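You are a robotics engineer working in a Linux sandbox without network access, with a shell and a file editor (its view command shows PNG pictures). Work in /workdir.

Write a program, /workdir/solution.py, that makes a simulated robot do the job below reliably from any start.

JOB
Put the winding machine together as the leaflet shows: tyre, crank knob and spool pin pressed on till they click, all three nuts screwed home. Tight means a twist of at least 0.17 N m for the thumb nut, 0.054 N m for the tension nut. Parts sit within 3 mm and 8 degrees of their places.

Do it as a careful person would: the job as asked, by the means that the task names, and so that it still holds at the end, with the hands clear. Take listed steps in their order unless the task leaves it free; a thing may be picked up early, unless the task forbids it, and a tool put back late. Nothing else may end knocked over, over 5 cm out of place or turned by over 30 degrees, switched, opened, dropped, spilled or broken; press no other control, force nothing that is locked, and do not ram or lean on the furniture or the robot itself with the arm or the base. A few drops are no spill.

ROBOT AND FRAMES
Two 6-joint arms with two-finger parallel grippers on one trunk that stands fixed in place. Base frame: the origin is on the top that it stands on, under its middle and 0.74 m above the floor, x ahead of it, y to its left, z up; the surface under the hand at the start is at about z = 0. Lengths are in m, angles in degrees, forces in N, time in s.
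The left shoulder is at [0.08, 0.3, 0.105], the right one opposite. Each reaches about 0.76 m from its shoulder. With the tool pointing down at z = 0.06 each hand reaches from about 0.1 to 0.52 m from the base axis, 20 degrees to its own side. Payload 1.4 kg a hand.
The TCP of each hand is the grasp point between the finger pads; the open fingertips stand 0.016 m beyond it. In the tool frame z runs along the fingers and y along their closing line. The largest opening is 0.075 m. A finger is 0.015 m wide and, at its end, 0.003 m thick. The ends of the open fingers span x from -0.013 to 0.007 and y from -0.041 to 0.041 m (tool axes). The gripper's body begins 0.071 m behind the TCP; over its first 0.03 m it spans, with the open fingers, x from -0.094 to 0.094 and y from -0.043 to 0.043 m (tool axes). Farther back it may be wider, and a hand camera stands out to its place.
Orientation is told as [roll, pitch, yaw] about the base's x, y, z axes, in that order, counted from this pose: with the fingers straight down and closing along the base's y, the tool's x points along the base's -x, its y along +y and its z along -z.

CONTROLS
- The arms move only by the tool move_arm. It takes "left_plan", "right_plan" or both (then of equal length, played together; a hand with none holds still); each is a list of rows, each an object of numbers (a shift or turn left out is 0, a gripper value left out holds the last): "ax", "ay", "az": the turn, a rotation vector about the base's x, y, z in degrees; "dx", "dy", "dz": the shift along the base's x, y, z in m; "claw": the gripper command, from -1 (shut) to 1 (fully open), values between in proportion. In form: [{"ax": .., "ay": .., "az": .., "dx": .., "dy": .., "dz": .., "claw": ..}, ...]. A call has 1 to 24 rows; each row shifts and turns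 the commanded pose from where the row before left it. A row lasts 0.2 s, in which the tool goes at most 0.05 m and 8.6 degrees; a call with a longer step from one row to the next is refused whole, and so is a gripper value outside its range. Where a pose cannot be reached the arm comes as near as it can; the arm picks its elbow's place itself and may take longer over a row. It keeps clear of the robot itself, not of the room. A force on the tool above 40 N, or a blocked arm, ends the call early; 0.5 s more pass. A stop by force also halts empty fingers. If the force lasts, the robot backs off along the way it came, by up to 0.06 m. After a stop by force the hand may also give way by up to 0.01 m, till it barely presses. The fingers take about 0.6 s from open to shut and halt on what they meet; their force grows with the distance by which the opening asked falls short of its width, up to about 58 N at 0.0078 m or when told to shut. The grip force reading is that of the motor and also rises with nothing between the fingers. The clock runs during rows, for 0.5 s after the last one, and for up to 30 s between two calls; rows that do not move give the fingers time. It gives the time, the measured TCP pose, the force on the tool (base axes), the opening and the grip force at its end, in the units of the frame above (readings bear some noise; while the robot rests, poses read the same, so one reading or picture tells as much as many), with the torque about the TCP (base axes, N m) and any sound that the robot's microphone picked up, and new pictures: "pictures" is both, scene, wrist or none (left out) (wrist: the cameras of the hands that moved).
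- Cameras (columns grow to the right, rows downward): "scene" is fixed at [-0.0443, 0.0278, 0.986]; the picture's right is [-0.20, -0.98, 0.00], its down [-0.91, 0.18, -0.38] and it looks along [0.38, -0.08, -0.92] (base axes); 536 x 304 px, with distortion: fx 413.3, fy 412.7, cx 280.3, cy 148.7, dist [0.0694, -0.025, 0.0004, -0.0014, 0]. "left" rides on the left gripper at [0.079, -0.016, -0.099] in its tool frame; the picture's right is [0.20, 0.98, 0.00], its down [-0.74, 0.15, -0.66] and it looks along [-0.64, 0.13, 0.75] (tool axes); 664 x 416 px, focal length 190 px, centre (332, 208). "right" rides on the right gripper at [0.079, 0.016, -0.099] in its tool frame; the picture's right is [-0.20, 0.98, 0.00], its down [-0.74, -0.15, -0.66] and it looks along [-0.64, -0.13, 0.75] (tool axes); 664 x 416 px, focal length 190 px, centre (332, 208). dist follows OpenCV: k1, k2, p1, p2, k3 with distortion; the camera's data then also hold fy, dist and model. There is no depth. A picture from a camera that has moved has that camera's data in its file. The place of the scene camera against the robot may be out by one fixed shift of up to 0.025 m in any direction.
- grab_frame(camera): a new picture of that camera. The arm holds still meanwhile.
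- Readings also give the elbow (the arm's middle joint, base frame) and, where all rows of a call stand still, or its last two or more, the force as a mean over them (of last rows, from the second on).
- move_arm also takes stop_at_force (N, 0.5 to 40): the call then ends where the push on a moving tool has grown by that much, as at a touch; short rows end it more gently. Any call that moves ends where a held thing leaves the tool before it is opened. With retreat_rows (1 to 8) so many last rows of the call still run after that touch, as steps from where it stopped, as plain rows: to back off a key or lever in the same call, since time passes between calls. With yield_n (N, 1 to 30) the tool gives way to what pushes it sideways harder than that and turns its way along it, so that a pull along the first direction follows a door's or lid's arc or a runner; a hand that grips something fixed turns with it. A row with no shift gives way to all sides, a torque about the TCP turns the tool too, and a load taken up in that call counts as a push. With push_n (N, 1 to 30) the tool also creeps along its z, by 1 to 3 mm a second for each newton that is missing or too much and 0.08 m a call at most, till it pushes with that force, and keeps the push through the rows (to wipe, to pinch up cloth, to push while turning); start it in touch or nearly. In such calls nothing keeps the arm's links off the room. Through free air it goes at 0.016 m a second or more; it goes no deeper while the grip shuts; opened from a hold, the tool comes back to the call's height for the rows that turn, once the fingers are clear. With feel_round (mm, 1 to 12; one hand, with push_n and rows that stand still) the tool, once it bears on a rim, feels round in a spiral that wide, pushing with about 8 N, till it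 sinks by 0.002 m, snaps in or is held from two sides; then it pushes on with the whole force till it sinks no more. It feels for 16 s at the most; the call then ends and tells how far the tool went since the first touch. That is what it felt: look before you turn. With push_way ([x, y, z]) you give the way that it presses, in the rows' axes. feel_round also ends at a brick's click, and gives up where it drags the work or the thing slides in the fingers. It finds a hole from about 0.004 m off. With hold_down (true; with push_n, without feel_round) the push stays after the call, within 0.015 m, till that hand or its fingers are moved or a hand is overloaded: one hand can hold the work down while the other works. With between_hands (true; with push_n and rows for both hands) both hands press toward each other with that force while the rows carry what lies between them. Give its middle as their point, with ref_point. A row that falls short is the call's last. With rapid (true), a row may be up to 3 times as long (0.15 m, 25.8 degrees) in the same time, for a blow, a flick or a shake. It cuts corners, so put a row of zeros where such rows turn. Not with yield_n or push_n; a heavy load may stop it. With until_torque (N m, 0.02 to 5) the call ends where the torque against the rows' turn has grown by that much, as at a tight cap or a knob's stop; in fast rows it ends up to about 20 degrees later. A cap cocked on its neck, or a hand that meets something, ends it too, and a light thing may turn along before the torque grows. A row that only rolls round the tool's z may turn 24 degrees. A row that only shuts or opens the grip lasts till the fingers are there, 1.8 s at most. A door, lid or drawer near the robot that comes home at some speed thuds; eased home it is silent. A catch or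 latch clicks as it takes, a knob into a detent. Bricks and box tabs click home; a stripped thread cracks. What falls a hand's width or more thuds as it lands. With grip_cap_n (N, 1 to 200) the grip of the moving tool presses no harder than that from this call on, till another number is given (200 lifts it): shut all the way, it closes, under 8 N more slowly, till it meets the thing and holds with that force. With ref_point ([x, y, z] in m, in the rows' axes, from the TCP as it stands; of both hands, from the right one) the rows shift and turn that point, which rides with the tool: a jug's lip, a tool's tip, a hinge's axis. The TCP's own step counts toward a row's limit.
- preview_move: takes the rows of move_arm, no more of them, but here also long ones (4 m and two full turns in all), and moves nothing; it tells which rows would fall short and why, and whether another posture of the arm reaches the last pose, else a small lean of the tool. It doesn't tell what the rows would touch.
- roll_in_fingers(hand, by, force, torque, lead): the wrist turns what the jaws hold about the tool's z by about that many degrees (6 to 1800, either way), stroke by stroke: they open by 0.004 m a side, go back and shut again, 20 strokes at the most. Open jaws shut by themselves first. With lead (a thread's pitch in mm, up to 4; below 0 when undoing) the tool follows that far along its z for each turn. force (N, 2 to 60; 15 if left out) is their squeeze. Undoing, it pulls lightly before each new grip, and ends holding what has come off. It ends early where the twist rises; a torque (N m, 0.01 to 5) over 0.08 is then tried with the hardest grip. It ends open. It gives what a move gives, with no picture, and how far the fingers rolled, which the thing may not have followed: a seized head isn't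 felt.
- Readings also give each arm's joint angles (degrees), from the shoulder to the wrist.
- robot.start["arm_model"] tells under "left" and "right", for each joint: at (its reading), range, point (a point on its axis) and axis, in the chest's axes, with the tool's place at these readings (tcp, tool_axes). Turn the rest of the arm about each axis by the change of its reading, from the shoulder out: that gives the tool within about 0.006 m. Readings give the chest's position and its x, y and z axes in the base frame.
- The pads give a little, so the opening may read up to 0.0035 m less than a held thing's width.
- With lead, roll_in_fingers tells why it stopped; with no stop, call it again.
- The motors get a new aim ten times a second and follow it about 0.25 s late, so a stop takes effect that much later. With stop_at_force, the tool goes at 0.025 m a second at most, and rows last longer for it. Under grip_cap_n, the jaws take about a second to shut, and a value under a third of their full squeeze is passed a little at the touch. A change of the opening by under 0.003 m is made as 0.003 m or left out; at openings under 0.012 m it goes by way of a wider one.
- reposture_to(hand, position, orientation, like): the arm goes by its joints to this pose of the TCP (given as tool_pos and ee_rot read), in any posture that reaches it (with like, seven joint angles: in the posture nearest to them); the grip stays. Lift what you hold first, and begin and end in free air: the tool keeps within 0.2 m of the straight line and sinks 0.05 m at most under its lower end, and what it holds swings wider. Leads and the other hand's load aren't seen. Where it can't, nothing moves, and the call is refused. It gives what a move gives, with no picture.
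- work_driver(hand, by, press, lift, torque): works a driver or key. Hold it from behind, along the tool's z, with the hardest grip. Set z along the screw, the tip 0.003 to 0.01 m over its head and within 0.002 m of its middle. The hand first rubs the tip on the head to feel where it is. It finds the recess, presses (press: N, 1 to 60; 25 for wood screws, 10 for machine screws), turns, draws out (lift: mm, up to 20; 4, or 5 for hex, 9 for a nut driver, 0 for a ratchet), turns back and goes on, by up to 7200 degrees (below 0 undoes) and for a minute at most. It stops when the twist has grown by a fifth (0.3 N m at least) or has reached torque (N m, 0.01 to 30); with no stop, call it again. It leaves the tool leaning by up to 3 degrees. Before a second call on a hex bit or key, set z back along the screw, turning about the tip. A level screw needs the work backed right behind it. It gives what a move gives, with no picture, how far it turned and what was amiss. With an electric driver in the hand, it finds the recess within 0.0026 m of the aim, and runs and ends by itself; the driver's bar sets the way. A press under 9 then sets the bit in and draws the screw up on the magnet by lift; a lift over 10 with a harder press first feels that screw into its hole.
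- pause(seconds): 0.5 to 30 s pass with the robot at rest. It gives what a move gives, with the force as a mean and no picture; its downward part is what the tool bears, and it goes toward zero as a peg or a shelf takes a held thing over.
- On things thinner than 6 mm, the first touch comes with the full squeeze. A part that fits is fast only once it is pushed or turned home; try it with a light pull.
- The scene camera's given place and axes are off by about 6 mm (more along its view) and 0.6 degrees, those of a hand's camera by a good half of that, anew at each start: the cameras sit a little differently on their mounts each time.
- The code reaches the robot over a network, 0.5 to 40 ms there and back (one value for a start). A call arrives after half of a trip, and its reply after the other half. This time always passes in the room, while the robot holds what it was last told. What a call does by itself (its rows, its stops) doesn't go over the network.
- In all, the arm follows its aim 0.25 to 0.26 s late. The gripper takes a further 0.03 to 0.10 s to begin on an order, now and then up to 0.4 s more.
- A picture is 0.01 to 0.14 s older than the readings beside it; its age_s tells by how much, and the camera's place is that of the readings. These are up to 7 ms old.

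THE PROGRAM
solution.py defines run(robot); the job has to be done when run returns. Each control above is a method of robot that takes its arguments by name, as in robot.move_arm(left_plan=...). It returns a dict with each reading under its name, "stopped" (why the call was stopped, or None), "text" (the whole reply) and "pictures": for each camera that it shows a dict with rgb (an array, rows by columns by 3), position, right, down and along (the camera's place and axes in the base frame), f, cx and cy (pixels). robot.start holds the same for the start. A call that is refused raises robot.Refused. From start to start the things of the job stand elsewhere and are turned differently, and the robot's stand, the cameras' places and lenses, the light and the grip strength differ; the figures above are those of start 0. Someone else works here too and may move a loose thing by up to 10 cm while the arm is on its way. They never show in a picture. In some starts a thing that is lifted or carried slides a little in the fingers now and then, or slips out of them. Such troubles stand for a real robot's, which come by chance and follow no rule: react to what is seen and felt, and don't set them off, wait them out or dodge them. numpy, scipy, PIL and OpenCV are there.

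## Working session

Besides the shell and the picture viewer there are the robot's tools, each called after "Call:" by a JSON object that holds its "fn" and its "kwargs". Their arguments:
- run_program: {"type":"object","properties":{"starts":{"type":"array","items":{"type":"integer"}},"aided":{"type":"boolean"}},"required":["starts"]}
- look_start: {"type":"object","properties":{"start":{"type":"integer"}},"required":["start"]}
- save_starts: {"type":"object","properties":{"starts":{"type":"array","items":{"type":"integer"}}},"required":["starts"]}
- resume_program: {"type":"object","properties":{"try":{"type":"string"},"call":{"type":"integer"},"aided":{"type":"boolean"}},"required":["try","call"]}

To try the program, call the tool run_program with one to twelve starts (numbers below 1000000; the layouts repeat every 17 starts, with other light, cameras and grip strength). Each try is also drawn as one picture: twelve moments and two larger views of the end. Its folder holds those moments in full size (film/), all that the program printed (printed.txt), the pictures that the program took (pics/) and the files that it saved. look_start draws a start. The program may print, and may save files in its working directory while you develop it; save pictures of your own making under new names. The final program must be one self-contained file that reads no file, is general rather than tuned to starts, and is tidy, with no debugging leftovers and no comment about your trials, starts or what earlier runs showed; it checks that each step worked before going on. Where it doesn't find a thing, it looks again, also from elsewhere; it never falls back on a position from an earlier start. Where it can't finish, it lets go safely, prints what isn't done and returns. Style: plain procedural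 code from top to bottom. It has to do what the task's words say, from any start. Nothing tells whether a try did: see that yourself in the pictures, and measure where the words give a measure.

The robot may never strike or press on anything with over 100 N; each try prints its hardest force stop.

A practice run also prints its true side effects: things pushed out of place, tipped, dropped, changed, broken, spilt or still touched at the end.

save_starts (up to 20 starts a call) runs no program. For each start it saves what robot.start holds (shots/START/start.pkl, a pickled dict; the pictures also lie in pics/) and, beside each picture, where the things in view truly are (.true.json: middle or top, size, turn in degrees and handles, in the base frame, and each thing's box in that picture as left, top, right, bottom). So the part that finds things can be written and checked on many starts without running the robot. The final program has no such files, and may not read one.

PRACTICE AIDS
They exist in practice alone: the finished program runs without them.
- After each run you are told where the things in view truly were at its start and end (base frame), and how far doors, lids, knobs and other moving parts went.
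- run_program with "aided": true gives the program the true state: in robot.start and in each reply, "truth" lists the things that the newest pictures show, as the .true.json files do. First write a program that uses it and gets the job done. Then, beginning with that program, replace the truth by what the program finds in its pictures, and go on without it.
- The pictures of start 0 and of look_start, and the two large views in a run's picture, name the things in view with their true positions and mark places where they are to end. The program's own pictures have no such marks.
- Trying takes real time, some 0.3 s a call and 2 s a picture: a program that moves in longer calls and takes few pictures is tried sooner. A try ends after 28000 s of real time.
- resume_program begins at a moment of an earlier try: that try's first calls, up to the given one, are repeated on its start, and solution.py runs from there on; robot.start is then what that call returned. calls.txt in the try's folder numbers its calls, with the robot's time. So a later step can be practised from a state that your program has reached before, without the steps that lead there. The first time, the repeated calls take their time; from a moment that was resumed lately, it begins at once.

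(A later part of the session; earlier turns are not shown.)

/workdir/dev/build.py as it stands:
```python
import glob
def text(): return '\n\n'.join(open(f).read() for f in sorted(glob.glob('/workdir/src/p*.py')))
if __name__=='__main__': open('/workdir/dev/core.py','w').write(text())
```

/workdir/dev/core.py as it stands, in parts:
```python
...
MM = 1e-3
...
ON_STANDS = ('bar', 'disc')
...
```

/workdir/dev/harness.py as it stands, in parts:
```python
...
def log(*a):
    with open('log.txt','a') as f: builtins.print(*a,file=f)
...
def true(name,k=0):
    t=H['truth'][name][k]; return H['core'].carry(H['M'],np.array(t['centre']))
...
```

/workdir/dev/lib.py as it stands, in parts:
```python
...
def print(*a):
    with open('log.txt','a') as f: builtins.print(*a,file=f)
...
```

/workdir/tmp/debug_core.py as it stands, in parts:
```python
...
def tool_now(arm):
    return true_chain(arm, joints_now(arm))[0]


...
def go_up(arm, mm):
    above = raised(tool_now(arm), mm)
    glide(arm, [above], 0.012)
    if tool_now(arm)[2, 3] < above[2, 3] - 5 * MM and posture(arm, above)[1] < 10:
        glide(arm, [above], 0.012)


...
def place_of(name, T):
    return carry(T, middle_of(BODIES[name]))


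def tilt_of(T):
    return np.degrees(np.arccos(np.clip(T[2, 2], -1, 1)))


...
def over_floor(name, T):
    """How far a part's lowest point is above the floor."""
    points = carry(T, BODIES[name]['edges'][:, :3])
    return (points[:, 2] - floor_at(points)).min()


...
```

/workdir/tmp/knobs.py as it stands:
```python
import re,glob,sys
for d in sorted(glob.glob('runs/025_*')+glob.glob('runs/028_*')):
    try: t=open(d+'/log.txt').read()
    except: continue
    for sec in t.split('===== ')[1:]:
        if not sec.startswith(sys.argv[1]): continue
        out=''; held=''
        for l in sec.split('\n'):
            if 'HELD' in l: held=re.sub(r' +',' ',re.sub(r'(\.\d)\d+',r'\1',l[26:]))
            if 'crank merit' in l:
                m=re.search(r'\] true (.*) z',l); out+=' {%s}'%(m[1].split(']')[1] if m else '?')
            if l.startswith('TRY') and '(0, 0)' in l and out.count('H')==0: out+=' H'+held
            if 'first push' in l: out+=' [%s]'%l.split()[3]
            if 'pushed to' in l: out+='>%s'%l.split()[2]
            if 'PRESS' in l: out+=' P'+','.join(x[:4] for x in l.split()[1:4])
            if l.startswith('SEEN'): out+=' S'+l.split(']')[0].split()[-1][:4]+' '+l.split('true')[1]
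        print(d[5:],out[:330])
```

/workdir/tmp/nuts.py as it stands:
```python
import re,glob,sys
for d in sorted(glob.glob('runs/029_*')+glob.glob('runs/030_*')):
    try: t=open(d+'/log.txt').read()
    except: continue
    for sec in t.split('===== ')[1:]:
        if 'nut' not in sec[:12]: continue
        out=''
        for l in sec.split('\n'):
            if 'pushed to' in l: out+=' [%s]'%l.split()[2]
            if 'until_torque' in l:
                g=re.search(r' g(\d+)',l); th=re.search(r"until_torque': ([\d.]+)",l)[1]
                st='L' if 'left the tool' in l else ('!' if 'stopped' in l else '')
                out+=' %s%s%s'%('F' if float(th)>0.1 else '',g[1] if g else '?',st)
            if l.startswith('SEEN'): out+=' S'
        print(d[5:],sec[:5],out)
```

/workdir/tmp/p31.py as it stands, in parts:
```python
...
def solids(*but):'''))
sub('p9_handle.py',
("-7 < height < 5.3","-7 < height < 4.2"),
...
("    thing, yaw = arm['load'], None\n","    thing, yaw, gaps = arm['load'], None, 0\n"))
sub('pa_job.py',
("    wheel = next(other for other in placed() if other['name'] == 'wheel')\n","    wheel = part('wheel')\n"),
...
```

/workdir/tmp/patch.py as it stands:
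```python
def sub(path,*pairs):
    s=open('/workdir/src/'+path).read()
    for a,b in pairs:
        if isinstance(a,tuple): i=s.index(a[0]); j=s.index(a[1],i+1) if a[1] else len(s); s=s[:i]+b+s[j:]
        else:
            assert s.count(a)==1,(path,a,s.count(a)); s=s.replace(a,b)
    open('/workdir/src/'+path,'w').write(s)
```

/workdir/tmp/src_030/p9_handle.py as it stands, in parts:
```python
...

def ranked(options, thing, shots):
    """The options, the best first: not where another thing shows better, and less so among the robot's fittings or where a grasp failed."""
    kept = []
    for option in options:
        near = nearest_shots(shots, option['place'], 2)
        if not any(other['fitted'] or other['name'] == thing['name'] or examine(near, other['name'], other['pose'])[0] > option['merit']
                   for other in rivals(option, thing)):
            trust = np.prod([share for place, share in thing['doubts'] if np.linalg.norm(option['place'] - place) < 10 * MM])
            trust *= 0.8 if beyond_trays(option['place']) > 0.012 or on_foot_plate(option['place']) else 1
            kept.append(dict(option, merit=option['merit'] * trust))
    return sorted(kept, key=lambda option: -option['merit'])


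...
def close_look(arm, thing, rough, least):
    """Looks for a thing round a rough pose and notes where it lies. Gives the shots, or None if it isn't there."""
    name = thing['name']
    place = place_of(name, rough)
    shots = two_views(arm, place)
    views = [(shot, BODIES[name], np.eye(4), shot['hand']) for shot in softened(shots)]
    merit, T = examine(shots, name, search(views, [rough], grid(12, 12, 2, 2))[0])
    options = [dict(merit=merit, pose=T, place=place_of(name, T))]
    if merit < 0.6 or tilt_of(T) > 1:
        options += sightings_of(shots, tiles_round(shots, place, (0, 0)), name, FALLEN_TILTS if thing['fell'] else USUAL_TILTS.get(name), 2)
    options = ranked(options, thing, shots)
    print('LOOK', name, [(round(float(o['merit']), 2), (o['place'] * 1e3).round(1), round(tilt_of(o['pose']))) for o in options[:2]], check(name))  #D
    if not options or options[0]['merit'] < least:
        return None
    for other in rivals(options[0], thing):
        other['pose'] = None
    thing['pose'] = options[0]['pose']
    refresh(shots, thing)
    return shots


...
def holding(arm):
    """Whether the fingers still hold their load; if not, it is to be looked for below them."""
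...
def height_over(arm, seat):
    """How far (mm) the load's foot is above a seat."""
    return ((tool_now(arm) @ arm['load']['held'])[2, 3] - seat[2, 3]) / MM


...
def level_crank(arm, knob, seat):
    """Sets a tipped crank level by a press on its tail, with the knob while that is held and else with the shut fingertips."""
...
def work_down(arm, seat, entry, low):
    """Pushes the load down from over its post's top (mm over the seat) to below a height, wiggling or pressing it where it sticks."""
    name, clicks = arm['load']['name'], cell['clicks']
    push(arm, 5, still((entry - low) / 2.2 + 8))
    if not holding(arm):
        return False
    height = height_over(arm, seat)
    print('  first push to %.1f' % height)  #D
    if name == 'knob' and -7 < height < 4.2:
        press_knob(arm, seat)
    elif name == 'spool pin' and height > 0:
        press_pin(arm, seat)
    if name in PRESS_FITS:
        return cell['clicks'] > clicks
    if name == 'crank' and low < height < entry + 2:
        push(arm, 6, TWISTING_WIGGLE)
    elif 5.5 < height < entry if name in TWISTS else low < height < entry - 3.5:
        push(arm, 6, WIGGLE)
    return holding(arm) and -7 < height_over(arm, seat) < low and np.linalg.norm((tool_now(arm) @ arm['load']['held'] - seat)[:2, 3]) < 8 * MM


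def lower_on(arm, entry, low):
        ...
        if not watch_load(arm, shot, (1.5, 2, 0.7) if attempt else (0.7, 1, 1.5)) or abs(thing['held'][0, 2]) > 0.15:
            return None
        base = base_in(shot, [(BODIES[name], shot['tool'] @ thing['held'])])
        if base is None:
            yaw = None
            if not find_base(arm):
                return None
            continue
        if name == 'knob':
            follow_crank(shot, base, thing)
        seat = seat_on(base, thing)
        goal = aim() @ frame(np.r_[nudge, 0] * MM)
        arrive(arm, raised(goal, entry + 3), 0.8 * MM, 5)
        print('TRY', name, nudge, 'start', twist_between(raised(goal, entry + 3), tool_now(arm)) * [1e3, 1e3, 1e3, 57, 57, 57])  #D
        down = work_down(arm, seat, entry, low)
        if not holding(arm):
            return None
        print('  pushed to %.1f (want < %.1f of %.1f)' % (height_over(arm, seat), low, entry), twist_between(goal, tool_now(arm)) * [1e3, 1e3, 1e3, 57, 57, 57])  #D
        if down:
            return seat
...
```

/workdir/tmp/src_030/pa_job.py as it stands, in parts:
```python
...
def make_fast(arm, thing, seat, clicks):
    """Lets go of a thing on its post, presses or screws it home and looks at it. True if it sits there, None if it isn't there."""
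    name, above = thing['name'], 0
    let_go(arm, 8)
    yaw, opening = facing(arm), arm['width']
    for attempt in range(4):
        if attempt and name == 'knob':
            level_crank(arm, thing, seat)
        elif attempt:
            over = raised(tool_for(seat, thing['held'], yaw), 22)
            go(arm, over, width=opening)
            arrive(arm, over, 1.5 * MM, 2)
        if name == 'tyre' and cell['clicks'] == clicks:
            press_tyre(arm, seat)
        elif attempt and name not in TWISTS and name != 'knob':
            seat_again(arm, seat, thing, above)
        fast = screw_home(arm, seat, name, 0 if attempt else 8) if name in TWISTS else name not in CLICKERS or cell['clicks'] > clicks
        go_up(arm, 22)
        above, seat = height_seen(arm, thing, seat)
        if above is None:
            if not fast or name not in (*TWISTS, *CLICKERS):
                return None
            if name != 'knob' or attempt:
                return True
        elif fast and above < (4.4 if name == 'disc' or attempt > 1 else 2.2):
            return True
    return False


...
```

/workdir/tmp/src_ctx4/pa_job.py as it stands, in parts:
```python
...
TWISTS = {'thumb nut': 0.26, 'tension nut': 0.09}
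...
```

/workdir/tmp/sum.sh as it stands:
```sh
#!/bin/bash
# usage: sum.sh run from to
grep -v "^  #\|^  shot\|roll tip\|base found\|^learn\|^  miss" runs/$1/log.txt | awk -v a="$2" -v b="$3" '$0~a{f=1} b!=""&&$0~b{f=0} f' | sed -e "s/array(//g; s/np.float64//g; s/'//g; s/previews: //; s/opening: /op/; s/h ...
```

```bash
cd /workdir; tail -qn2 runs/030_*/log.txt | cut -c1-90 | paste - -; sed -i "s/025_/030_/; s/028_\*/031_*/" tmp/knobs.py; python tmp/knobs.py knob; tmp/sum.sh 030_start59 "===== knob" "===== spool pin" 170 | grep -v "ahead\|HELD" | tail -42; grep -h LEVEL runs/030*/log.txt | sed -E 's/([0-9]\.[0-9])[0-9]+/\1/g; s/  */ /g' | tr '\n' ';'
```

```text
The winding machine is together.	END sim 1260 real 1824 cpu 66 rss 246
The winding machine is together.	END sim 1289 real 1891 cpu 69 rss 260
The winding machine is together.	END sim 1244 real 1792 cpu 70 rss 244
The winding machine is together.	END sim 1402 real 2057 cpu 91 rss 261
The winding machine is together.	END sim 1146 real 1695 cpu 75 rss 244
The winding machine is together.	END sim 1238 real 2041 cpu 65 rss 246
The winding machine is together.	END sim 1136 real 1733 cpu 67 rss 246
The winding machine is together.	END sim 1332 real 1943 cpu 70 rss 242
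The winding machine is together.	END sim 1364 real 2098 cpu 73 rss 242
Not done: tension nut, crank, knob, spool pin, bobbin, spool	END sim 975 real 1452 cpu 61 rss 246
The winding machine is together.	END sim 1198 real 1838 cpu 66 rss 243
030_start51  {?} H74 [ 0.5 -1. 26.6] axis [ 0.3 -0.7] [5.6]>5.6 {?} [3.3] P19,22,1 P0,None,1>2.8 S-2.8 ?
030_start52  {?} H58 [-0.7 -0.4 27.9] axis [-0.5 -0.5] [0.0] P19,22,1 P0,None,1>0.6 S-2.8 ?
030_start53  {?} H57 [-0.5 -0.5 26.4] axis [ 0.3 -0.2] [4.7]>4.7 {?} [1.9] P19,22,1 P0,None,1>0.6 S2. ?
030_start54  {?} H60 [-0. -1.3 27.2] axis [-0.7 -0.1] [6.8]>6.8 {?} [1.0] P19,22,0 P19,30,1 P0,None,1>-1.8 S1.2 ?
030_start55  {?} H65 [ 1. -0.6 28.3] axis [-1.3 -0.3] [-0.2] P19,22,1 P0,None,1>0.0 S-0.4 ?
030_start59  {?} H68 [ 2. -1.8 28.1] axis [ 1.3 -0.5] [7.2]>7.2 {?} [7.9]>7.9 {?} [8.0]>8.0 {?} [0.3] P19,22,1 P0,None,1>-2.6 S-2.8 ?
030_start60  {?} H72 [ 0.2 -1.6 27.6] axis [-0.6 0. ] [3.9] P19,22,1 P0,None,1>0.2 S-2.8 ?
030_start62  {?} H63 [ 0.8 -0.3 27.1] axis [-0.4 -0.4] [5.5]>5.5 {?} [5.3]>5.3 {?} [5.8]>5.8 {?} [2.2] P19,22,1 P0,None,1>1.1 S2.8 ? S1.6 ?
030_start63  {?} H54 [-0.6 -0.3 27.8] axis [-1.4 -0.3] [0.3] P19,22,1 P0,None,1>-0.6 S-1.2 ?
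030_start67  {?} H64 [ 0.2 -0.2 27.4] axis [-0.6 -0.6] [0.1] P19,22,0 P19,30,1 P0,None,1>-5.6 S10.8 ? S-2.8 ? S1.2 ?
===== knob sim 866 real 1460 cpu 55 rss 246
LOOK knob [(0.47, [158.8, 214.4, 10.8]), 88), (0.41, [157.9, 212.6, 8.3]), 89)] true?
PICK knob merit 0.44 [-1.9 -0.7 0.1] {cost: 4.0, d0.0, lean: -90.0, op40.5, merit: 4.5, room: 4.5, aside: 0.0, less: 0.0, hv26.1, rise: 2.4, elbow: 37.4, 5.0} yaw 11
REST ([302.4, 214.4, 14.1]), (89.00), [ 0., 0., -1.]))
LOOK knob [(0.62, [289.7, 206.8, 14.4]), 89), (0.62, [289.7, 206.8, 14.4]), 89)] true?
PICK knob merit 0.27 [ 0.2 0.8 -0.3] {cost: 2.2, d0.0, lean: -45.0, op30.6, merit: 4.5, room: 4.5, aside: 0.0, less: 0.0, hv25.8, rise: 0.0, elbow: 90.6, 1.0} yaw 11
REST ([288.6, 212.2, 5.6]), (2.25e-06), [ 0.7, -0. , -0.7]))
LOOK knob [(0.47, [291. , 208.8, 26.4]), 1), (0.42, [294.2, 210.2, 20.7]), 0)] true?
PICK knob merit 0.39 [-0.4 0.7 -0.8] {cost: 0.0, d1.0, lean: 0.0, op30.6, merit: 4.5, room: 4.5, aside: 0.0, less: 0.0, hv24.1, rise: 4.0, elbow: 87.0, 1.0} yaw -21
 crank merit 0.53 found 0.65 yaw 2.8 [ 54.2 -20.6 67.5] true?
TRY knob (0, 0) start [ 0.2 -0.2 -0.8 -0.2 -0.1 0.1]
 first push to 7.2
 pushed to 7.2 (want < 4.0 of 10.0) [ 0.9 -1.6 7.2 -1.6 -0.7 0.1]
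 LEVEL [ 0.5 -0. 4.2]
 crank merit 0.57 found 0.65 yaw 4.7 [ 53.9 -19.3 67.2] true?
TRY knob (0, 0) start [-0.5 -0.2 -0. -0.1 -0.1 -0.1]
 first push to 7.9
 pushed to 7.9 (want < 4.0 of 10.0) [ 0.2 -1.9 8. -1. -0.4 -0. ]
 LEVEL [-1.1 0.8 5.4]
 crank merit 0.59 found 0.74 yaw 4.2 [ 54.4 -19.6 66.2] true?
TRY knob (-1.3, 0) start [ 0.2 -0.5 -0.9 -0.2 -0.1 -0. ]
 first push to 8.0
 pushed to 8.0 (want < 4.0 of 10.0) [ 0.4 -2.2 8.1 -1.3 -0.6 -0. ]
 LEVEL [ 4.1 -14.3 0.1]
REST ([308.6, 98.6, -0.4]), (0.0), [ 0.6, -0. , -0.8]))
LOOK knob [(0.48, [314.5, 91.9, 14. ]), 0), (0.41, [313.9, 93.6, 16.5]), 0)] true?
PICK knob merit 0.29 [ 0.6 -0.5 -0.9] {cost: 0.0, d1.0, lean: 0.0, op30.6, merit: 4.5, room: 4.5, aside: 0.0, less: 0.0, hv23.9, rise: 0.5, elbow: 135.6, 1.0} yaw -45
 crank merit 0.53 found 0.66 yaw 3.7 [ 54.5 -19.3 65. ] true?
TRY knob (0, 0) start [-0.5 -0.5 -0. 0.1 0.2 0. ]
 first push to 0.3
 PRESS 19 22 1 [-0.9 0.1 -3.8 -9.4 -4. 0.1]
 PRESS 0 None 1 [ 0.6 -3.3 -2.6 -0.7 -0.4 -0.1]
 pushed to -2.6 (want < 4.0 of 10.0) [ 0. -3.2 -2.6 -0.7 -0.3 -0. ]
SEEN knob merit 0.32 [-0.8 -0.8 -2.8] true?
 LEVEL [-0.8 0.1 3.5]; LEVEL [ 0.5 -0. 4.2]; LEVEL [-1.1 0.8 5.4]; LEVEL [ 4.1 -14.3 0.1]; LEVEL [-1.2 -0. 2.5]; LEVEL [ 0.3 -0.2 -3.3]; LEVEL [ 0.3 -1.2 -2.6];
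```

```bash
cd /workdir; tmp/sum.sh 030_start66 "===== tension" "" 190 | grep -v "ahead" | head -90; sed -i "s/029_/031_/" tmp/nuts.py; python tmp/nuts.py | cut -c1-150; python tmp/knobs.py "spool pin" | cut -c1-220
```

```text
===== tension nut sim 849 real 1300 cpu 59 rss 246
LOOK tension nut [(0.31, [486.2, 216.7, 10.6]), 32), (0.3, [483.8, 219.6, 14.8]), 35)] true?
PICK tension nut merit 0.17 [ 1.6 2.8 -0.2] {cost: 2.3, d0.0, lean: -5.0, op30.2, merit: -0.3, room: 1.1, aside: 0.0, less: 3.5, hv24.4, rise: 0.8, elbow: 193.1, 3.0} yaw -20
 HELD merit 0.14 found 0.27 [ 3.2 0.8 22.6] axis [ 4.5 -0.1]
REST ([298.3, 162.4, 6. ]), (1.70e-06), [ 0.1, -0. , -1. ]))
LOOK tension nut [(0.32, [295.9, 161.3, 18.3]), 0), (0.27, [296. , 161.3, 12.5]), 0)] true?
PICK tension nut merit 0.25 [-0.1 0.5 0.2] {cost: 0.0, d1.0, lean: 0.0, op35.2, merit: 4.5, room: 4.5, aside: 0.0, less: 0.0, hv20.0, rise: 4.0, elbow: 94.1, 1.0} yaw -24
 HELD merit 0.18 found 0.31 [ 4. 1.1 18.7] axis [ 0.2 -0. ]
 HELD merit 0.15 found 0.30 [ 1.2 1.3 21.8] axis [1.3 0.1]
TRY tension nut (0, 0) start [-0.2 0.8 0.2 0.2 0.1 0. ]
 first push to 9.0
 pushed to 1.4 (want < 8.6 of 11.0) [ 4.3 -5. 1.4 -1.9 -1.7 -0.1]
SEEN tension nut merit 0.38 [-0.8 -0.8 -2.8] true?
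SEEN tension nut merit 0.36 [-0.4 -0.8 -2.8] true?
SEEN tension nut merit 0.38 [-0.8 -0.8 -2.8] true?
SEEN tension nut merit 0.34 [-0.8 -0.8 -2.8] true?
Not done: tension nut, crank, knob, spool pin, bobbin, spool
END sim 975 real 1452 cpu 61 rss 246
030_start51 thumb  [10.2] [12.1] [12.7] [4.9] 23 15 16 13 12 14 9 9 11 16 17 16! F45! S
030_start51 thumb  [5.9] 22 10 15 10 13 9 10 12 13 17 16 15! F46! S
030_start51 tensi  [4.1] 22 13 11 15 8 8 15 15 11 16 15 16! F32! S
030_start52 thumb  [5.3] 22 13 11 15 13 12 11 9 12 17 15 16! F46! S
030_start52 thumb  [10.5] [12.3] [10.3] [5.8] 24 12 10 15 8 11 10 11 8 17 16 16! F46! S
030_start52 tensi  [3.6] 24 8 16 7 15 11 8 15 8 15 16! F34! S
030_start53 thumb  [5.1] 21 12 12 16 7 11 13 12 12 16 16! F47! S
030_start53 thumb  [5.5] 24 16 13 13 13 9 12 13 12 16 15 16! F47! S
030_start53 tensi  [4.8] 23 8 15 16 8 11 11 8 11 16 16 15 14! F34! S
030_start54 thumb  [5.3] 27 14 14 8 10 14 14 8 8 16 16 15! F53! S
030_start54 thumb  [4.9] 26 9 9 14 10 13 13 14 13 16 15 16 16! F53! S
030_start54 tensi  [5.4] 27 14 15 9 14 14 14 9 14 15 15 15! F31! S
030_start55 thumb  [4.9] 25 14 14 14 13 14 10 10 10 15 15! F51! S
030_start55 thumb  [10.6] [5.6] 24 14 8 9 8 12 8 7 13 15 16 15! F51! S
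030_start55 tensi  [3.6] 25 15 9 12 13 14 8 14 13 15 16 15! F30! S
030_start59 thumb  [5.4] 24 14 8 9 8 13 14 14 9 15 15 16! F51! S
030_start59 thumb  [12.0] [7.1] 24 14 8 14 9 15 9 8 13 15 15 15! F51! S
030_start59 tensi  [4.9] 22 14 14 13 14 15 13 14 13 15 15 16 15! F29! S
030_start60 thumb  [9.9] [5.2] 21 11 11 7 11 11 8 10 8 16 15 16! F47! S
030_start60 thumb  [5.1] 22 15 11 10 9 15 9 11 10 16 16 15! F49! S
030_start60 tensi  [5.4] 22 11 14 11 11 16 8 14 8 17 16! F31! S
030_start62 thumb  [5.7] 22 12 14 9 12 13 10 8 10 16 16 15! F50! S 16! F44! S
030_start62 thumb  [11.4] [6.6] 21 16 10 14 9 10 10 8 15 16 16 16! F48! S
030_start62 tensi  [5.2] 23 8 15 10 15 9 15 9 14 16 17 15! F33! S
030_start63 thumb  [5.3] 27 14 12 12 11 9 10 15 8 16 15! F54! S
030_start63 thumb  [5.3] 22 13 12 9 9 8 11 10 14 15 16 16! F54! S
030_start63 tensi  [4.1] 23 14 14 8 14 14 9 14 8 16 15 16 16 16! S S 15! F31! S
030_start66 thumb  [4.9] 22 16 14 13 9 12 12 8 11 16 15 16! F46! S
030_start66 thumb  [12.8] [6.6] 22 14 14 14 13 11 13 10 12 16 16 16! F47! S
030_start66 tensi  [1.4] 20 S S S S
030_start67 thumb  [4.5] 26 13 14 7 11 11 9 8 14 16 16 14! F53! S
030_start67 thumb  [11.7] [4.9] 26 14 9 7 10 14 10 8 11 16 15 16! F53! S
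030_start67 tensi  [5.7] 27 15 8 14 8 14 8 14 8 15 16 16! F31! S
030_start51  H73 [-1.5 -0.6 17.5] axis [ 0.9 -0.1] [5.5] P5.52,-0.2,1>-0.3 S-1.2 ?
030_start52  H57 [-0.2 -0.7 16.4] axis [ 2. -0.4] [8.9] P8.93,8.27,0>8.3 [7.4] P7.36,1.52,1>1.5 S-0.8 ?
030_start53  H73 [-1.2 -0.3 16.3] axis [ 1.4 -0.2] [7.2] P7.23,1.76,1>1.8 S1.6 ?
030_start54  H74 [-0.5 -0.7 15.9] axis [ 1. -0.2] [7.3] P7.30,1.70,1>1.7 S1.6 ?
030_start55  H68 [-1.5 -0.3 16.4] axis [0.7 0.3] [4.8] P4.79,-0.6,1>-0.7 S-0.8 ?
030_start59  H74 [-0.2 -0.8 15.7] axis [-1.3 -0.3] [5.8] P5.77,5.13,0>5.1 [6.2] P6.15,5.48,0>5.5 [5.5] P5.52,-0.2,1>-0.3 S-0.8 ?
030_start60  H65 [-0.1 -1.2 17.8] axis [0.6 0.6] [5.4] P5.40,-0.4,1>-0.4 S-1.2 ?
030_start62  H62 [ 0. 0.3 17.9] axis [1.1 1. ] [6.4] P6.43,0.46,1>0.5 S1.6 ?
030_start63  H70 [ 0.2 -0.2 16.1] axis [ 2. -0.6] [9.2] P9.15,8.97,0>9.0 [8.9] P8.86,8.94,0>8.9 [6.9] P6.92,1.59,1>1.6 S0.4 ?
030_start67  H72 [ 0.5 0.2 17.4] axis [ 0.1 -0.1] [5.8] P5.77,0.15,1>0.2 S2. ?
```

```bash
cd /workdir; cat > tmp/p32.py <<'E'
import sys; sys.path.insert(0,'tmp')
from patch import sub
sub('p9_handle.py',
("def ranked(options, thing, shots):",'''def groundedness(option):
    """From 1 for a part that rests on the floor down to 0.7 for one that seems to float over it or to be sunk in it."""
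    gap = abs(over_floor(option['name'], option['pose'])) / MM
    return 1 if option['name'] in ON_STANDS else np.interp(gap, (2, 6), (1, 0.7))


def ranked(options, thing, shots):'''),
("    return sorted(kept, key=lambda option: -option['merit'])","    return sorted(kept, key=lambda option: -option['merit'] * groundedness(option))"),
("    options = [dict(merit=merit, pose=T, place=place_of(name, T))]\n    if merit < 0.6 or tilt_of(T) > 1:","    options = [dict(name=name, merit=merit, pose=T, place=place_of(name, T))]\n    if merit * groundedness(options[0]) < 0.6 or tilt_of(T) > 1:"),
("    if not options or options[0]['merit'] < least:\n","    options = [option for option in options if option['merit'] >= least]\n    if not options:\n"),
("    return holding(arm) and -7 < height_over(arm, seat) < low and np.linalg.norm((tool_now(arm) @ arm['load']['held'] - seat)[:2, 3]) < 8 * MM",
"""    lowest, off = (1.5, 5 * MM) if name in TWISTS else (-7, 8 * MM)
    return holding(arm) and lowest < height_over(arm, seat) < low and np.linalg.norm((tool_now(arm) @ arm['load']['held'] - seat)[:2, 3]) < off"""))
sub('pa_job.py',
("        if attempt and name == 'knob':\n            level_crank(arm, thing, seat)\n","        if name == 'knob':\n            go_up(arm, 10 if attempt else 22)\n            level_crank(arm, thing, seat)\n"),
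("""            if name != 'knob' or attempt:
                return True
        elif fast""","""            if name != 'knob' or attempt:
                return True
        elif attempt and not fast and above < -2.4:
            return None
        elif fast"""))
E
python tmp/p32.py; python dev/build.py; grep -h "SEEN knob" runs/030*/log.txt | cut -c11-50 | tr '\n' ';'; cat > tmp/x2.py <<'E'
import re,glob
rows=[]
for d in sorted(glob.glob('runs/028_*')+glob.glob('runs/030_*')+glob.glob('runs/025_*')):
    t=open(d+'/log.txt').read()
    for m in re.finditer(r"LOOK ([a-z ]+) \[(.*?)\] true.*\n(?:  .*\n)*PICK .*'direct': 1.0.*'rise': ([-\d.]+).*\n((?:(?!LOOK|=====).*\n)*)",t):
        if m[1] in('bar','disc'): continue
        rows.append((float(m[3]),m[4].count('TRY'),m[1],d[5:],re.sub(r'array|\s+','',m[2])))
import numpy as np
for lo,hi in((-5,-2.5),(-2.5,-1),(-1,1),(1,2.5),(2.5,3.9),(3.9,5)):
    r=[x[1] for x in rows if lo<=x[0]<hi and x[1]]; print(lo,hi,len(r),np.mean(r) if r else 0,np.mean(np.array(r)>1) if r else 0)
for x in rows:
    if abs(x[0])>3.9: print(x)
E
python tmp/x2.py
```

```text
merit 0.39 [-0.8  0.4 -2.8] true?;merit 0.44 [-0.4  0.4 -2.8] true?;merit 0.45 [0.4 0.  2. ] true?;merit 0.55 [-0.8 -0.8  1.2] true?;merit 0.43 [-0.8 -0.8 -0.4] true?;merit 0.32 [-0.8 -0.8 -2.8] true?;merit 0.37 [-0.8 -0.8 -2.8] true?;merit 0.44 [-0.4  0.8  2.8] true?;merit 0.44 [-0.8  0.8  1.6] true?;merit 0.50 [ 0.8  0.8 -1.2] true?;merit 0.36 [ 0.4  0.8 10.8] true?;merit 0.00 [-0.8 -0.8 -2.8] true?;merit 0.48 [0.8 0.8 1.2] true?;-5 -2.5 5 1.2 0.2
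-2.5 -1 39 1.1794871794871795 0.10256410256410256
-1 1 205 1.224390243902439 0.15121951219512195
1 2.5 103 1.4077669902912622 0.1941747572815534
2.5 3.9 37 1.5135135135135136 0.1891891891891892
3.9 5 42 2.238095238095238 0.35714285714285715
(4.0, 2, 'spool', '025_start1', '(0.52,([406.2,332.9,31.7]),0),(0.51,([406.7,332.8,26.1]),0)')
(4.0, 1, 'spindle', '025_start13', '(0.45,([360.6,132.7,33.3]),0),(0.42,([361.,132.8,30.8]),0)')
(4.0, 1, 'tyre', '025_start15', '(0.6,([305.,156.1,14.4]),0)')
(4.0, 1, 'tension nut', '025_start15', '(0.75,([297.8,159.8,17.8]),1)')
(4.0, 2, 'knob', '025_start15', '(0.51,([343.8,155.2,26.4]),0),(0.35,([343.9,154.1,20.5]),0)')
(4.0, 1, 'spool', '025_start15', '(0.69,([413.3,267.,31.7]),0)')
(-4.0, 1, 'spacer', '025_start16', '(0.48,([212.8,-352.4,7.5]),0),(0.47,([212.7,-352.3,8.1]),0)')
(4.0, 1, 'spacer', '025_start2', '(0.74,([392.7,-220.4,19.9]),0)')
(4.0, 1, 'wheel', '025_start4', '(0.53,([351.2,-105.1,33.1]),0),(0.39,([349.5,-104.1,31.4]),0)')
(4.0, 2, 'spacer', '025_start4', '(0.66,([285.4,-108.3,20.]),0)')
(4.0, 1, 'spacer', '025_start4', '(0.7,([286.8,-118.1,22.3]),0)')
(4.0, 1, 'thumb nut', '025_start4', '(0.58,([311.3,-241.8,19.5]),0),(0.29,([313.4,-245.5,13.9]),0)')
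(4.0, 2, 'thumb nut', '025_start4', '(0.56,([329.2,-183.7,18.2]),0),(0.33,([331.2,-186.,14.3]),0)')
(4.0, 1, 'thumb nut', '025_start4', '(0.58,([278.4,-118.7,18.]),1),(0.36,([279.9,-120.4,14.]),0)')
(4.0, 1, 'crank', '025_start4', '(0.59,([314.9,-202.3,22.1]),0),(0.46,([316.8,-204.5,17.9]),0)')
(4.0, 1, 'spool', '025_start6', '(0.75,([423.2,317.1,32.2]),0)')
(4.0, 2, 'spacer', '028_start35', '(0.72,([245.4,-267.9,20.8]),0)')
(4.0, 10, 'knob', '028_start35', '(0.43,([395.4,205.9,27.2]),0),(0.41,([398.9,202.7,20.]),0)')
(4.0, 1, 'wheel', '028_start37', '(0.61,([351.,-132.8,33.3]),0)')
(4.0, 1, 'thumb nut', '028_start37', '(0.43,([245.3,-282.5,21.6]),0),(0.24,([247.3,-284.8,15.1]),0)')
(4.0, 1, 'spacer', '028_start38', '(0.75,([281.5,-104.6,22.]),0)')
(4.0, 8, 'spacer', '028_start38', '(0.67,([209.7,-153.5,15.6]),0)')
(4.0, 1, 'thumb nut', '028_start38', '(0.4,([303.2,-236.8,18.2]),0),(0.31,([304.7,-238.4,14.9]),0)')
(4.0, 10, 'thumb nut', '028_start38', '(0.69,([387.8,-153.6,20.]),0)')
(4.0, 0, 'thumb nut', '028_start38', '(0.68,([286.6,-116.8,19.7]),0)')
(4.0, 6, 'thumb nut', '028_start38', '(0.67,([285.2,-119.2,20.3]),0)')
(4.0, 1, 'crank', '028_start38', '(0.68,([303.9,-174.8,22.7]),0)')
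(4.0, 10, 'knob', '028_start42', '(0.49,([291.9,209.,25.1]),1),(0.45,([294.1,210.7,19.8]),0)')
(4.0, 2, 'wheel', '028_start44', '(0.36,([367.8,-121.5,32.9]),0),(0.24,([368.3,-127.,27.2]),0)')
(4.0, 1, 'spacer', '028_start44', '(0.77,([308.1,-92.3,22.9]),0)')
(4.0, 1, 'thumb nut', '028_start44', '(0.63,([197.2,-64.1,14.4]),0)')
(4.0, 1, 'thumb nut', '028_start44', '(0.25,([323.9,-202.8,17.9]),0),(0.2,([324.2,-202.8,14.6]),0)')
(4.0, 1, 'thumb nut', '028_start44', '(0.46,([497.4,-61.5,12.9]),0),(0.28,([500.2,-58.3,8.3]),0)')
(4.0, 1, 'crank', '028_start44', '(0.49,([287.9,-153.7,22.5]),0),(0.45,([288.8,-153.6,19.6]),0)')
(-4.0, 1, 'spacer', '028_start46', '(0.54,([384.1,-264.1,9.6]),0),(0.53,([384.1,-264.1,9.6]),0)')
(4.0, 2, 'spacer', '030_start53', '(0.78,([389.2,-219.8,21.2]),0)')
(4.0, 1, 'thumb nut', '030_start53', '(0.63,([322.3,-218.9,17.1]),0)')
(4.0, 2, 'spacer', '030_start54', '(0.58,([365.9,-220.,19.7]),0),(0.56,([366.8,-221.,17.6]),0)')
(4.0, 1, 'spacer', '030_start54', '(0.38,([307.3,-282.,20.5]),0),(0.33,([303.8,-285.5,15.2]),0)')
(4.0, 1, 'thumb nut', '030_start54', '(0.62,([218.1,-121.5,14.7]),0)')
(4.0, 1, 'thumb nut', '030_start54', '(0.31,([251.5,-284.9,21.6]),0),(0.25,([256.2,-278.3,17.3]),32)')
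(4.0, 1, 'crank', '030_start54', '(0.65,([276.1,-126.3,21.8]),0)')
(4.0, 3, 'knob', '030_start59', '(0.47,([291.,208.8,26.4]),1),(0.42,([294.2,210.2,20.7]),0)')
(4.0, 1, 'tension nut', '030_start66', '(0.32,([295.9,161.3,18.3]),0),(0.27,([296.,161.3,12.5]),0)')
```

```bash
cd /workdir && python dev/final.py && wc -l solution.py && python -c "import solution; print('ok')" && grep -n '#D\|traceback\|clock(\|check(' solution.py | head; cat tmp/p32.py
```

```text
2155 solution.py
ok
import sys; sys.path.insert(0,'tmp')
from patch import sub
sub('p9_handle.py',
("def ranked(options, thing, shots):",'''def groundedness(option):
    """From 1 for a part that rests on the floor down to 0.7 for one that seems to float over it or to be sunk in it."""
    gap = abs(over_floor(option['name'], option['pose'])) / MM
    return 1 if option['name'] in ON_STANDS else np.interp(gap, (2, 6), (1, 0.7))


def ranked(options, thing, shots):'''),
("    return sorted(kept, key=lambda option: -option['merit'])","    return sorted(kept, key=lambda option: -option['merit'] * groundedness(option))"),
("    options = [dict(merit=merit, pose=T, place=place_of(name, T))]\n    if merit < 0.6 or tilt_of(T) > 1:","    options = [dict(name=name, merit=merit, pose=T, place=place_of(name, T))]\n    if merit * groundedness(options[0]) < 0.6 or tilt_of(T) > 1:"),
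("    if not options or options[0]['merit'] < least:\n","    options = [option for option in options if option['merit'] >= least]\n    if not options:\n"),
("    return holding(arm) and -7 < height_over(arm, seat) < low and np.linalg.norm((tool_now(arm) @ arm['load']['held'] - seat)[:2, 3]) < 8 * MM",
"""    lowest, off = (1.5, 5 * MM) if name in TWISTS else (-7, 8 * MM)
    return holding(arm) and lowest < height_over(arm, seat) < low and np.linalg.norm((tool_now(arm) @ arm['load']['held'] - seat)[:2, 3]) < off"""))
sub('pa_job.py',
("        if attempt and name == 'knob':\n            level_crank(arm, thing, seat)\n","        if name == 'knob':\n            go_up(arm, 10 if attempt else 22)\n            level_crank(arm, thing, seat)\n"),
("""            if name != 'knob' or attempt:
                return True
        elif fast""","""            if name != 'knob' or attempt:
                return True
        elif attempt and not fast and above < -2.4:
            return None
        elif fast"""))
```

```bash
cd /workdir && cat src/pa_job.py
```

```text
PARTS = {'left': ['spindle', 'tyre', 'disc', 'disc', 'tension nut', 'knob', 'spool pin', 'bobbin', 'spool'],
         'right': ['wheel', 'spacer', 'spacer', 'bar', 'thumb nut', 'thumb nut', 'crank']}
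KNOB_POST = POSTS['wheel'][0] + CRANK_THROW, POSTS['wheel'][1]
BAR_MIDDLE = np.mean([POSTS['first'], POSTS['second']], 0)
# In the leaflet's order: the part, its place on the base, the heights (mm) of its seat and of the top of its post,
# and how near (mm) to its seat it has to get before it is let go, pressed or turned.
STEPS = [('spindle', POSTS['spindle'], 13.6, 29.2, 4), ('tyre', POSTS['spindle'], 15.6, 60, 14), ('wheel', POSTS['wheel'], 13.6, 29.2, 3),
         ('spacer', POSTS['first'], 13.6, 53, 5), ('spacer', POSTS['second'], 13.6, 53, 5), ('bar', BAR_MIDDLE, 33.6, 60, 3),
         ('thumb nut', POSTS['first'], 41.6, 53, 7.5), ('thumb nut', POSTS['second'], 41.6, 53, 7.5),
         ('disc', POSTS['tension'], 21.6, 44.6, 4), ('disc', POSTS['tension'], 27.6, 44.6, 4), ('tension nut', POSTS['tension'], 33.6, 44.6, 8.6),
         ('crank', POSTS['wheel'], 49.6, 60, 3), ('knob', KNOB_POST, 58.6, 68.6, 4), ('spool pin', POSTS['stub'], 13.6, 21.2, 3.5),
         ('bobbin', POSTS['spindle'], 45.6, 60, 4), ('spool', POSTS['stub'], 25.6, 70.6, 6)]
CLICKERS = ('tyre', 'knob', 'spool pin')
STROKE = 110
FOOT_SPREAD = 0.095


def reach_to_spare(T):
    """By how much (m) the arms outreach the worst of the seats, with the base at T."""
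    spare = []
    for name, post, _, entry, _ in STEPS:
        place = carry(T, np.r_[post, 0] * MM)
        height = entry + 5 + GRIPS[name][1] - GRIPS[name][2] + TIP
        arm = cell['arms']['left' if name in PARTS['left'] else 'right']
        spare += [np.interp(height, (30, 80, 100, 120), (0.46, 0.43, 0.4, 0.37)) - radius_from(arm, place), np.linalg.norm(place) - 0.14]
    return min(spare)


def dragged(base, post, way):
    """The poses that the base goes through as one of its posts is dragged some way."""
    poses = [base]
    for _ in range(6):
        lever = cross(Z, poses[-1][:3, :3] @ np.r_[post, 0] * MM) / FOOT_SPREAD
        pull = way / 6 - lever * (lever @ way / 6) / (1 + lever @ lever)
        poses.append(nudged(poses[-1], np.r_[pull, 0, 0, lever @ pull / FOOT_SPREAD]))
    return poses


def plan_drag(base):
    """The short, free drag that best brings all seats within reach, as (post, way); None if none helps."""
    points = outline_points(solids()[1:])[::2]
    drags = [(POSTS[name], way) for name in ('first', 'second', 'spindle', 'wheel') for way in grid(165, 120, 0, 15) if way[0] < 0.05]
    paths = [dragged(base, *drag) for drag in drags]
    gains = np.array([min(reach_to_spare(path[-1]), 0.025) - reach_to_spare(base) for path in paths])
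    costs = [np.linalg.norm(twist_between(base, path[-1]) * [0.5, 1, 0, 0, 0, 0.06]) / 8 for path in paths]
    for k in np.argsort(costs - gains):
        gaps = [(abs(carry(inv(pose), points)[:, :2]) - np.array(DECK_OUTLINE[2]) * MM).max(1).min() for pose in paths[k]]
        ends = np.array([carry(paths[k][end], np.r_[drags[k][0], 0] * MM) for end in (0, -1)])
        in_reach = min(radius_from(arm, ends).max() for arm in cell['arms'].values()) < 0.44 and np.linalg.norm(ends[1]) > 0.17
        if gains[k] > 5 * MM and in_reach and min(gaps) >= min(gaps[0] - MM, 14 * MM):
            print('DRAG', drags[k][0], drags[k][1] * 1e3, twist_between(base, paths[k][-1]) * [1e3, 1e3, 1e3, 57, 57, 57], 'spare', reach_to_spare(base) * 1e3, reach_to_spare(paths[k][-1]) * 1e3, min(gaps) * 1e3)  #D
            return drags[k]
    return None


def drag_base(post, way):
    """Takes the base by a post and drags that post some way."""
    base, spot = cell['places'][-1], np.r_[post, DECK + 4 + TIP] * MM
    path, start = dragged(base, post, way), carry(base, spot)
    arm = min(cell['arms'].values(), key=lambda arm: radius_from(arm, np.array([start, start + way])).max())
    yaw = bearing_from(arm, start)
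    use(arm)
    go(arm, raised(pointing(start, yaw), 45), width=0.035)
    seen = base_in(look(arm))
    if seen is not None:
        glide(arm, [raised(pointing(carry(seen, spot), yaw), 4)], 0.015)
        arrive(arm, pointing(carry(seen, spot), yaw), 1.5 * MM)
        set_jaws(arm, 0, grip_cap_n=200)
        lag, goal = twist_between(arm['reading'], arm['aim']), tool_now(arm)[:3, 3] + way
        for _ in range(5):
            left = (goal - tool_now(arm)[:3, 3]) * [1, 1, 0]
            if np.linalg.norm(left) < 4 * MM or not 3 * MM < arm['width'] < 8 * MM:
                break
            count = int(np.linalg.norm(left) / (8 * MM)) + 1
            send(arm, [dict(dx=left[0] / count, dy=left[1] / count)] * count)
        # The soft arm trails its command by centimetres: take that back before letting go.
        back = (lag - twist_between(arm['reading'], arm['aim']))[:3]
        send(arm, [dict(zip(ROW_KEYS, (back / 6).tolist()))] * 6)
        set_jaws(arm, 0.035)
        go_up(arm, 50)
        move_base(path[-1])
    found = find_base(arm)
    print('SLID', twist_between(path[-1], cell['places'][-1]) * [1e3, 1e3, 1e3, 57, 57, 57], reach_to_spare(cell['places'][-1]) * 1e3)  #D
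    learn_arm(arm, CALIBRATION_STATIONS[1:3])
    return found


def settle_base():
    """Slides the base to where both arms reach their seats; False if it is lost from sight."""
    for _ in range(4):
        drag = plan_drag(cell['places'][-1]) if reach_to_spare(cell['places'][-1]) < 15 * MM else None
        if drag is None:
            break
        if not drag_base(*drag):
            return False
    return True


def press_tyre(arm, seat):
    """Presses the tyre down with the fingertips on either side of the spindle, harder till it clicks."""
    clicks, above = cell['clicks'], pointing(seat[:3, 3] + (19 + TIP) * MM * Z, facing(arm))
    glide(arm, [above], 0.012)
    arrive(arm, above, 2 * MM)
    set_jaws(arm, 17.5 * MM, grip_cap_n=10)
    arrive(arm, above)
    for force in (5, 22, 30):
        if cell['clicks'] == clicks and tool_now(arm)[2, 3] > above[2, 3] - 13 * MM:
            push(arm, force, still(10))
            print('  PRESS', force, (tool_now(arm)[2, 3] - seat[2, 3]) / MM - TIP - 10, cell['clicks'] - clicks)  #D
    ease_off(arm)
    go_up(arm, 8)
    set_jaws(arm, 0.035)


def screw_home(arm, seat, name, quick):
    """Turns a nut down its thread in light strokes, so many of them quick, and then in a slow, firm one; True once it takes its twist."""
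    (width, height, bite, _), (twist, squeeze) = GRIPS[name], TWISTS[name]
    place, seated, tight = seat[:3, 3] + (height - bite + TIP + 1) * MM * Z, False, False

    def gripped():
        return abs(arm['width'] - width * MM) < 2.5 * MM

    for stroke in range(24):
        force, end, pace, torque = (squeeze, 70 - STROKE, 3, twist) if seated else (12, STROKE, 23.5, 0.07) if stroke < quick else (19, STROKE, 13, 0.07)
        roll_to(arm, -STROKE, width=(width + 8) * MM)
        arrive(arm, pointing(place, facing(arm)), 2 * MM, 2)
        set_jaws(arm, 0, grip_cap_n=force)
        stopped = gripped() and bool(roll_to(arm, end, pace, until_torque=torque)['stopped']) and gripped()
        seated, tight = stopped and not seated, stopped and seated
        if tight or not gripped():
            break
    set_jaws(arm, (width + 8) * MM)
    return tight


def seat_again(arm, seat, thing, above):
    """Takes a loose part where it has stuck, some way (mm) above its seat, and wiggles it down."""
    opening = arm['width']
    glide(arm, [raised(tool_for(seat, thing['held'], facing(arm)), above + 2)], 0.012)
    set_jaws(arm, 0, grip_cap_n=GRIPS[thing['name']][3])
    push(arm, 8, WIGGLE)
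    ease_off(arm)
    set_jaws(arm, opening)


def square_yaw(arm):
    """How the wheel's square stands on the base, in degrees."""
    wheel = part('wheel')
    square = shape(loft((35.6, box(-4.5, 4.5, -4.5, 4.5)), (44.5, box(-4.5, 4.5, -4.5, 4.5)), (46, box(-3.5, 3.5, -3.5, 3.5)), step=0.8))
    yaws, merits = np.arange(-45, 45, 3), 0
    use(arm)
    for shot in two_views(arm, wheel['pose'][:3, 3]):
        base = base_in(shot)
        axis = (cell['places'][-1] if base is None else base) @ wheel['seat']
        merits += np.array([search([(shot, square, np.eye(4), shot['hand'])], [axis @ frame(R=turn(Z, yaw))], grid(1.2, 1.2, 0.4, 0.4))[1] for yaw in yaws])
    print('SQUARE', yaws[merits.argmax()], merits.max(), merits.min(), check('wheel', True))  #D
    return yaws[merits.argmax()]


def make_fast(arm, thing, seat, clicks):
    """Lets go of a thing on its post, presses or screws it home and looks at it. True if it sits there, None if it isn't there."""
    name, above = thing['name'], 0
    let_go(arm, 8)
    yaw, opening = facing(arm), arm['width']
    for attempt in range(4):
        if name == 'knob':
            go_up(arm, 10 if attempt else 22)
            level_crank(arm, thing, seat)
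        elif attempt:
            over = raised(tool_for(seat, thing['held'], yaw), 22)
            go(arm, over, width=opening)
            arrive(arm, over, 1.5 * MM, 2)
        if name == 'tyre' and cell['clicks'] == clicks:
            press_tyre(arm, seat)
        elif attempt and name not in TWISTS and name != 'knob':
            seat_again(arm, seat, thing, above)
        fast = screw_home(arm, seat, name, 0 if attempt else 8) if name in TWISTS else name not in CLICKERS or cell['clicks'] > clicks
        go_up(arm, 22)
        above, seat = height_seen(arm, thing, seat)
        if above is None:
            if not fast or name not in (*TWISTS, *CLICKERS):
                return None
            if name != 'knob' or attempt:
                return True
        elif attempt and not fast and above < -2.4:
            return None
        elif fast and above < (4.4 if name == 'disc' or attempt > 1 else 2.2):
            return True
    return False


def install(thing, post, height, top, low):
    """Fetches a thing and fits it to the base; True once it is fast and seen to sit there."""
    name = thing['name']
    for _ in range(5):
        yaw = square_yaw(thing['arm']) if name == 'crank' else 0
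        thing['seat'] = frame(np.r_[post, height] * MM, turn(Z, yaw))
        arm = fetch(thing, cell['places'][-1] @ thing['seat'])
        if arm is None:
            return False
        clicks = cell['clicks']
        seat = lower_on(arm, top - height, low)
        if seat is None:
            if arm['load']:
                set_down(arm)
            if name == 'knob' and not part('crank')['fitted']:
                return False
            continue
        if name == 'crank':
            ease_off(arm)
            glide(arm, [nudged(tool_now(arm), np.r_[0, 0, 0, 0, 0, -np.radians(yaw)], seat[:3, 3])])
            thing['seat'][:3, :3] = np.eye(3)
        if name in TWISTS:
            ease_off(arm)
            roll_to(arm, STROKE, until_torque=0.07)
        sits = make_fast(arm, thing, seat, clicks)
        if sits is not None:
            thing['fitted'] = sits
            return sits
        thing['fell'] = True
    return False


def new_thing(name, arm, pose):
    return dict(name=name, arm=arm, pose=pose, fitted=False, fell=False, rests=0, doubts=[], shunned=[])


def take_stock(arm):
    """Finds the tray and the parts on an arm's side."""
    use(arm)
    shots, names = survey(arm), list(PARTS[arm['hand']])
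    tray = find_tray(shots, arm['side']) or find_tray(shots + survey(arm, 0.03), arm['side'])
    cell['trays'] += [tray] if tray else []
    middle = np.r_[0.32, tray[1][1, 3] if tray else 0.25 * arm['side'], 0]
    print('TRAY', None if tray is None else (tray[1][:3, 3] * 1e3, yaw_of(tray[1]), tray[0]['edges'][:, :2].max(0) * 1e3))  #D
    off_foot = [tile for tile in tiles_round(shots, middle, (240, 180)) if not on_foot_plate(tile[0])]
    for option in identify(shots, off_foot, names):
        cell['things'].append(new_thing(option['name'], arm, option['pose']))
        names.remove(option['name'])
        print('STOCK', option['name'], round(option['merit'], 2), (option['place'] * 1e3).round(), round(tilt_of(option['pose'])))  #D
    cell['things'] += [new_thing(name, arm, None) for name in names]


def get_ready():
    """Learns the arms, and finds the base and the parts; False if the base isn't found."""
    arms = list(cell['arms'].values())
    for arm in arms:
        measure_mount(arm, shot_from(arm, cell['robot'].start['pictures'][arm['hand']]))
    for arm in arms:
        found = find_base(arm)
        travel(arm, parking(arm))
        if found:
            break
    else:
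        return False
    for arm in arms:
        use(arm)
        learn_arm(arm, CALIBRATION_STATIONS)
    for arm in arms[::-1]:
        take_stock(arm)
    return True


def assemble(steps):
    """Fits the parts in order, taking each step off the list once it is done; a crank that has come off goes back on it."""
    while steps:
        name, *seat = steps[0]
        loose = [thing for thing in cell['things'] if thing['name'] == name and not thing['fitted']]
        print('=====', name, clock())  #D
        if install(min(loose, key=lambda thing: thing['pose'] is None), *seat):
            steps.pop(0)
        elif name == 'knob' and not part('crank')['fitted']:
            steps[:0] = [step for step in STEPS if step[0] == 'crank']
        else:
            return


def hands_clear():
    """Sets down what is still held, and parks both arms with open hands."""
    for arm in sorted(cell['arms'].values(), key=lambda arm: -radius_from(arm, tool_now(arm)[:3, 3])):
        if holding(arm):
            set_down(arm)
        ease_off(arm)
        set_jaws(arm, min(arm['width'] + 10 * MM, 0.075))
        travel(arm, parking(arm), 0.125)


def run(robot):
    cv2.setNumThreads(1)
    cell.update(robot=robot, places=[], trays=[], stands=[], things=[], arms={hand: new_arm(robot.start, hand) for hand in PARTS})
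    take_readings(robot.start)
    steps = list(STEPS)
    try:
        if get_ready() and settle_base():
            assemble(steps)
    except (robot.Refused, ValueError, IndexError) as trouble:
        print('Could not go on:', trouble)
        print(traceback.format_exc())  #D
    hands_clear()
    print('Not done: ' + ', '.join(step[0] for step in steps) if steps else 'The winding machine is together.')
```

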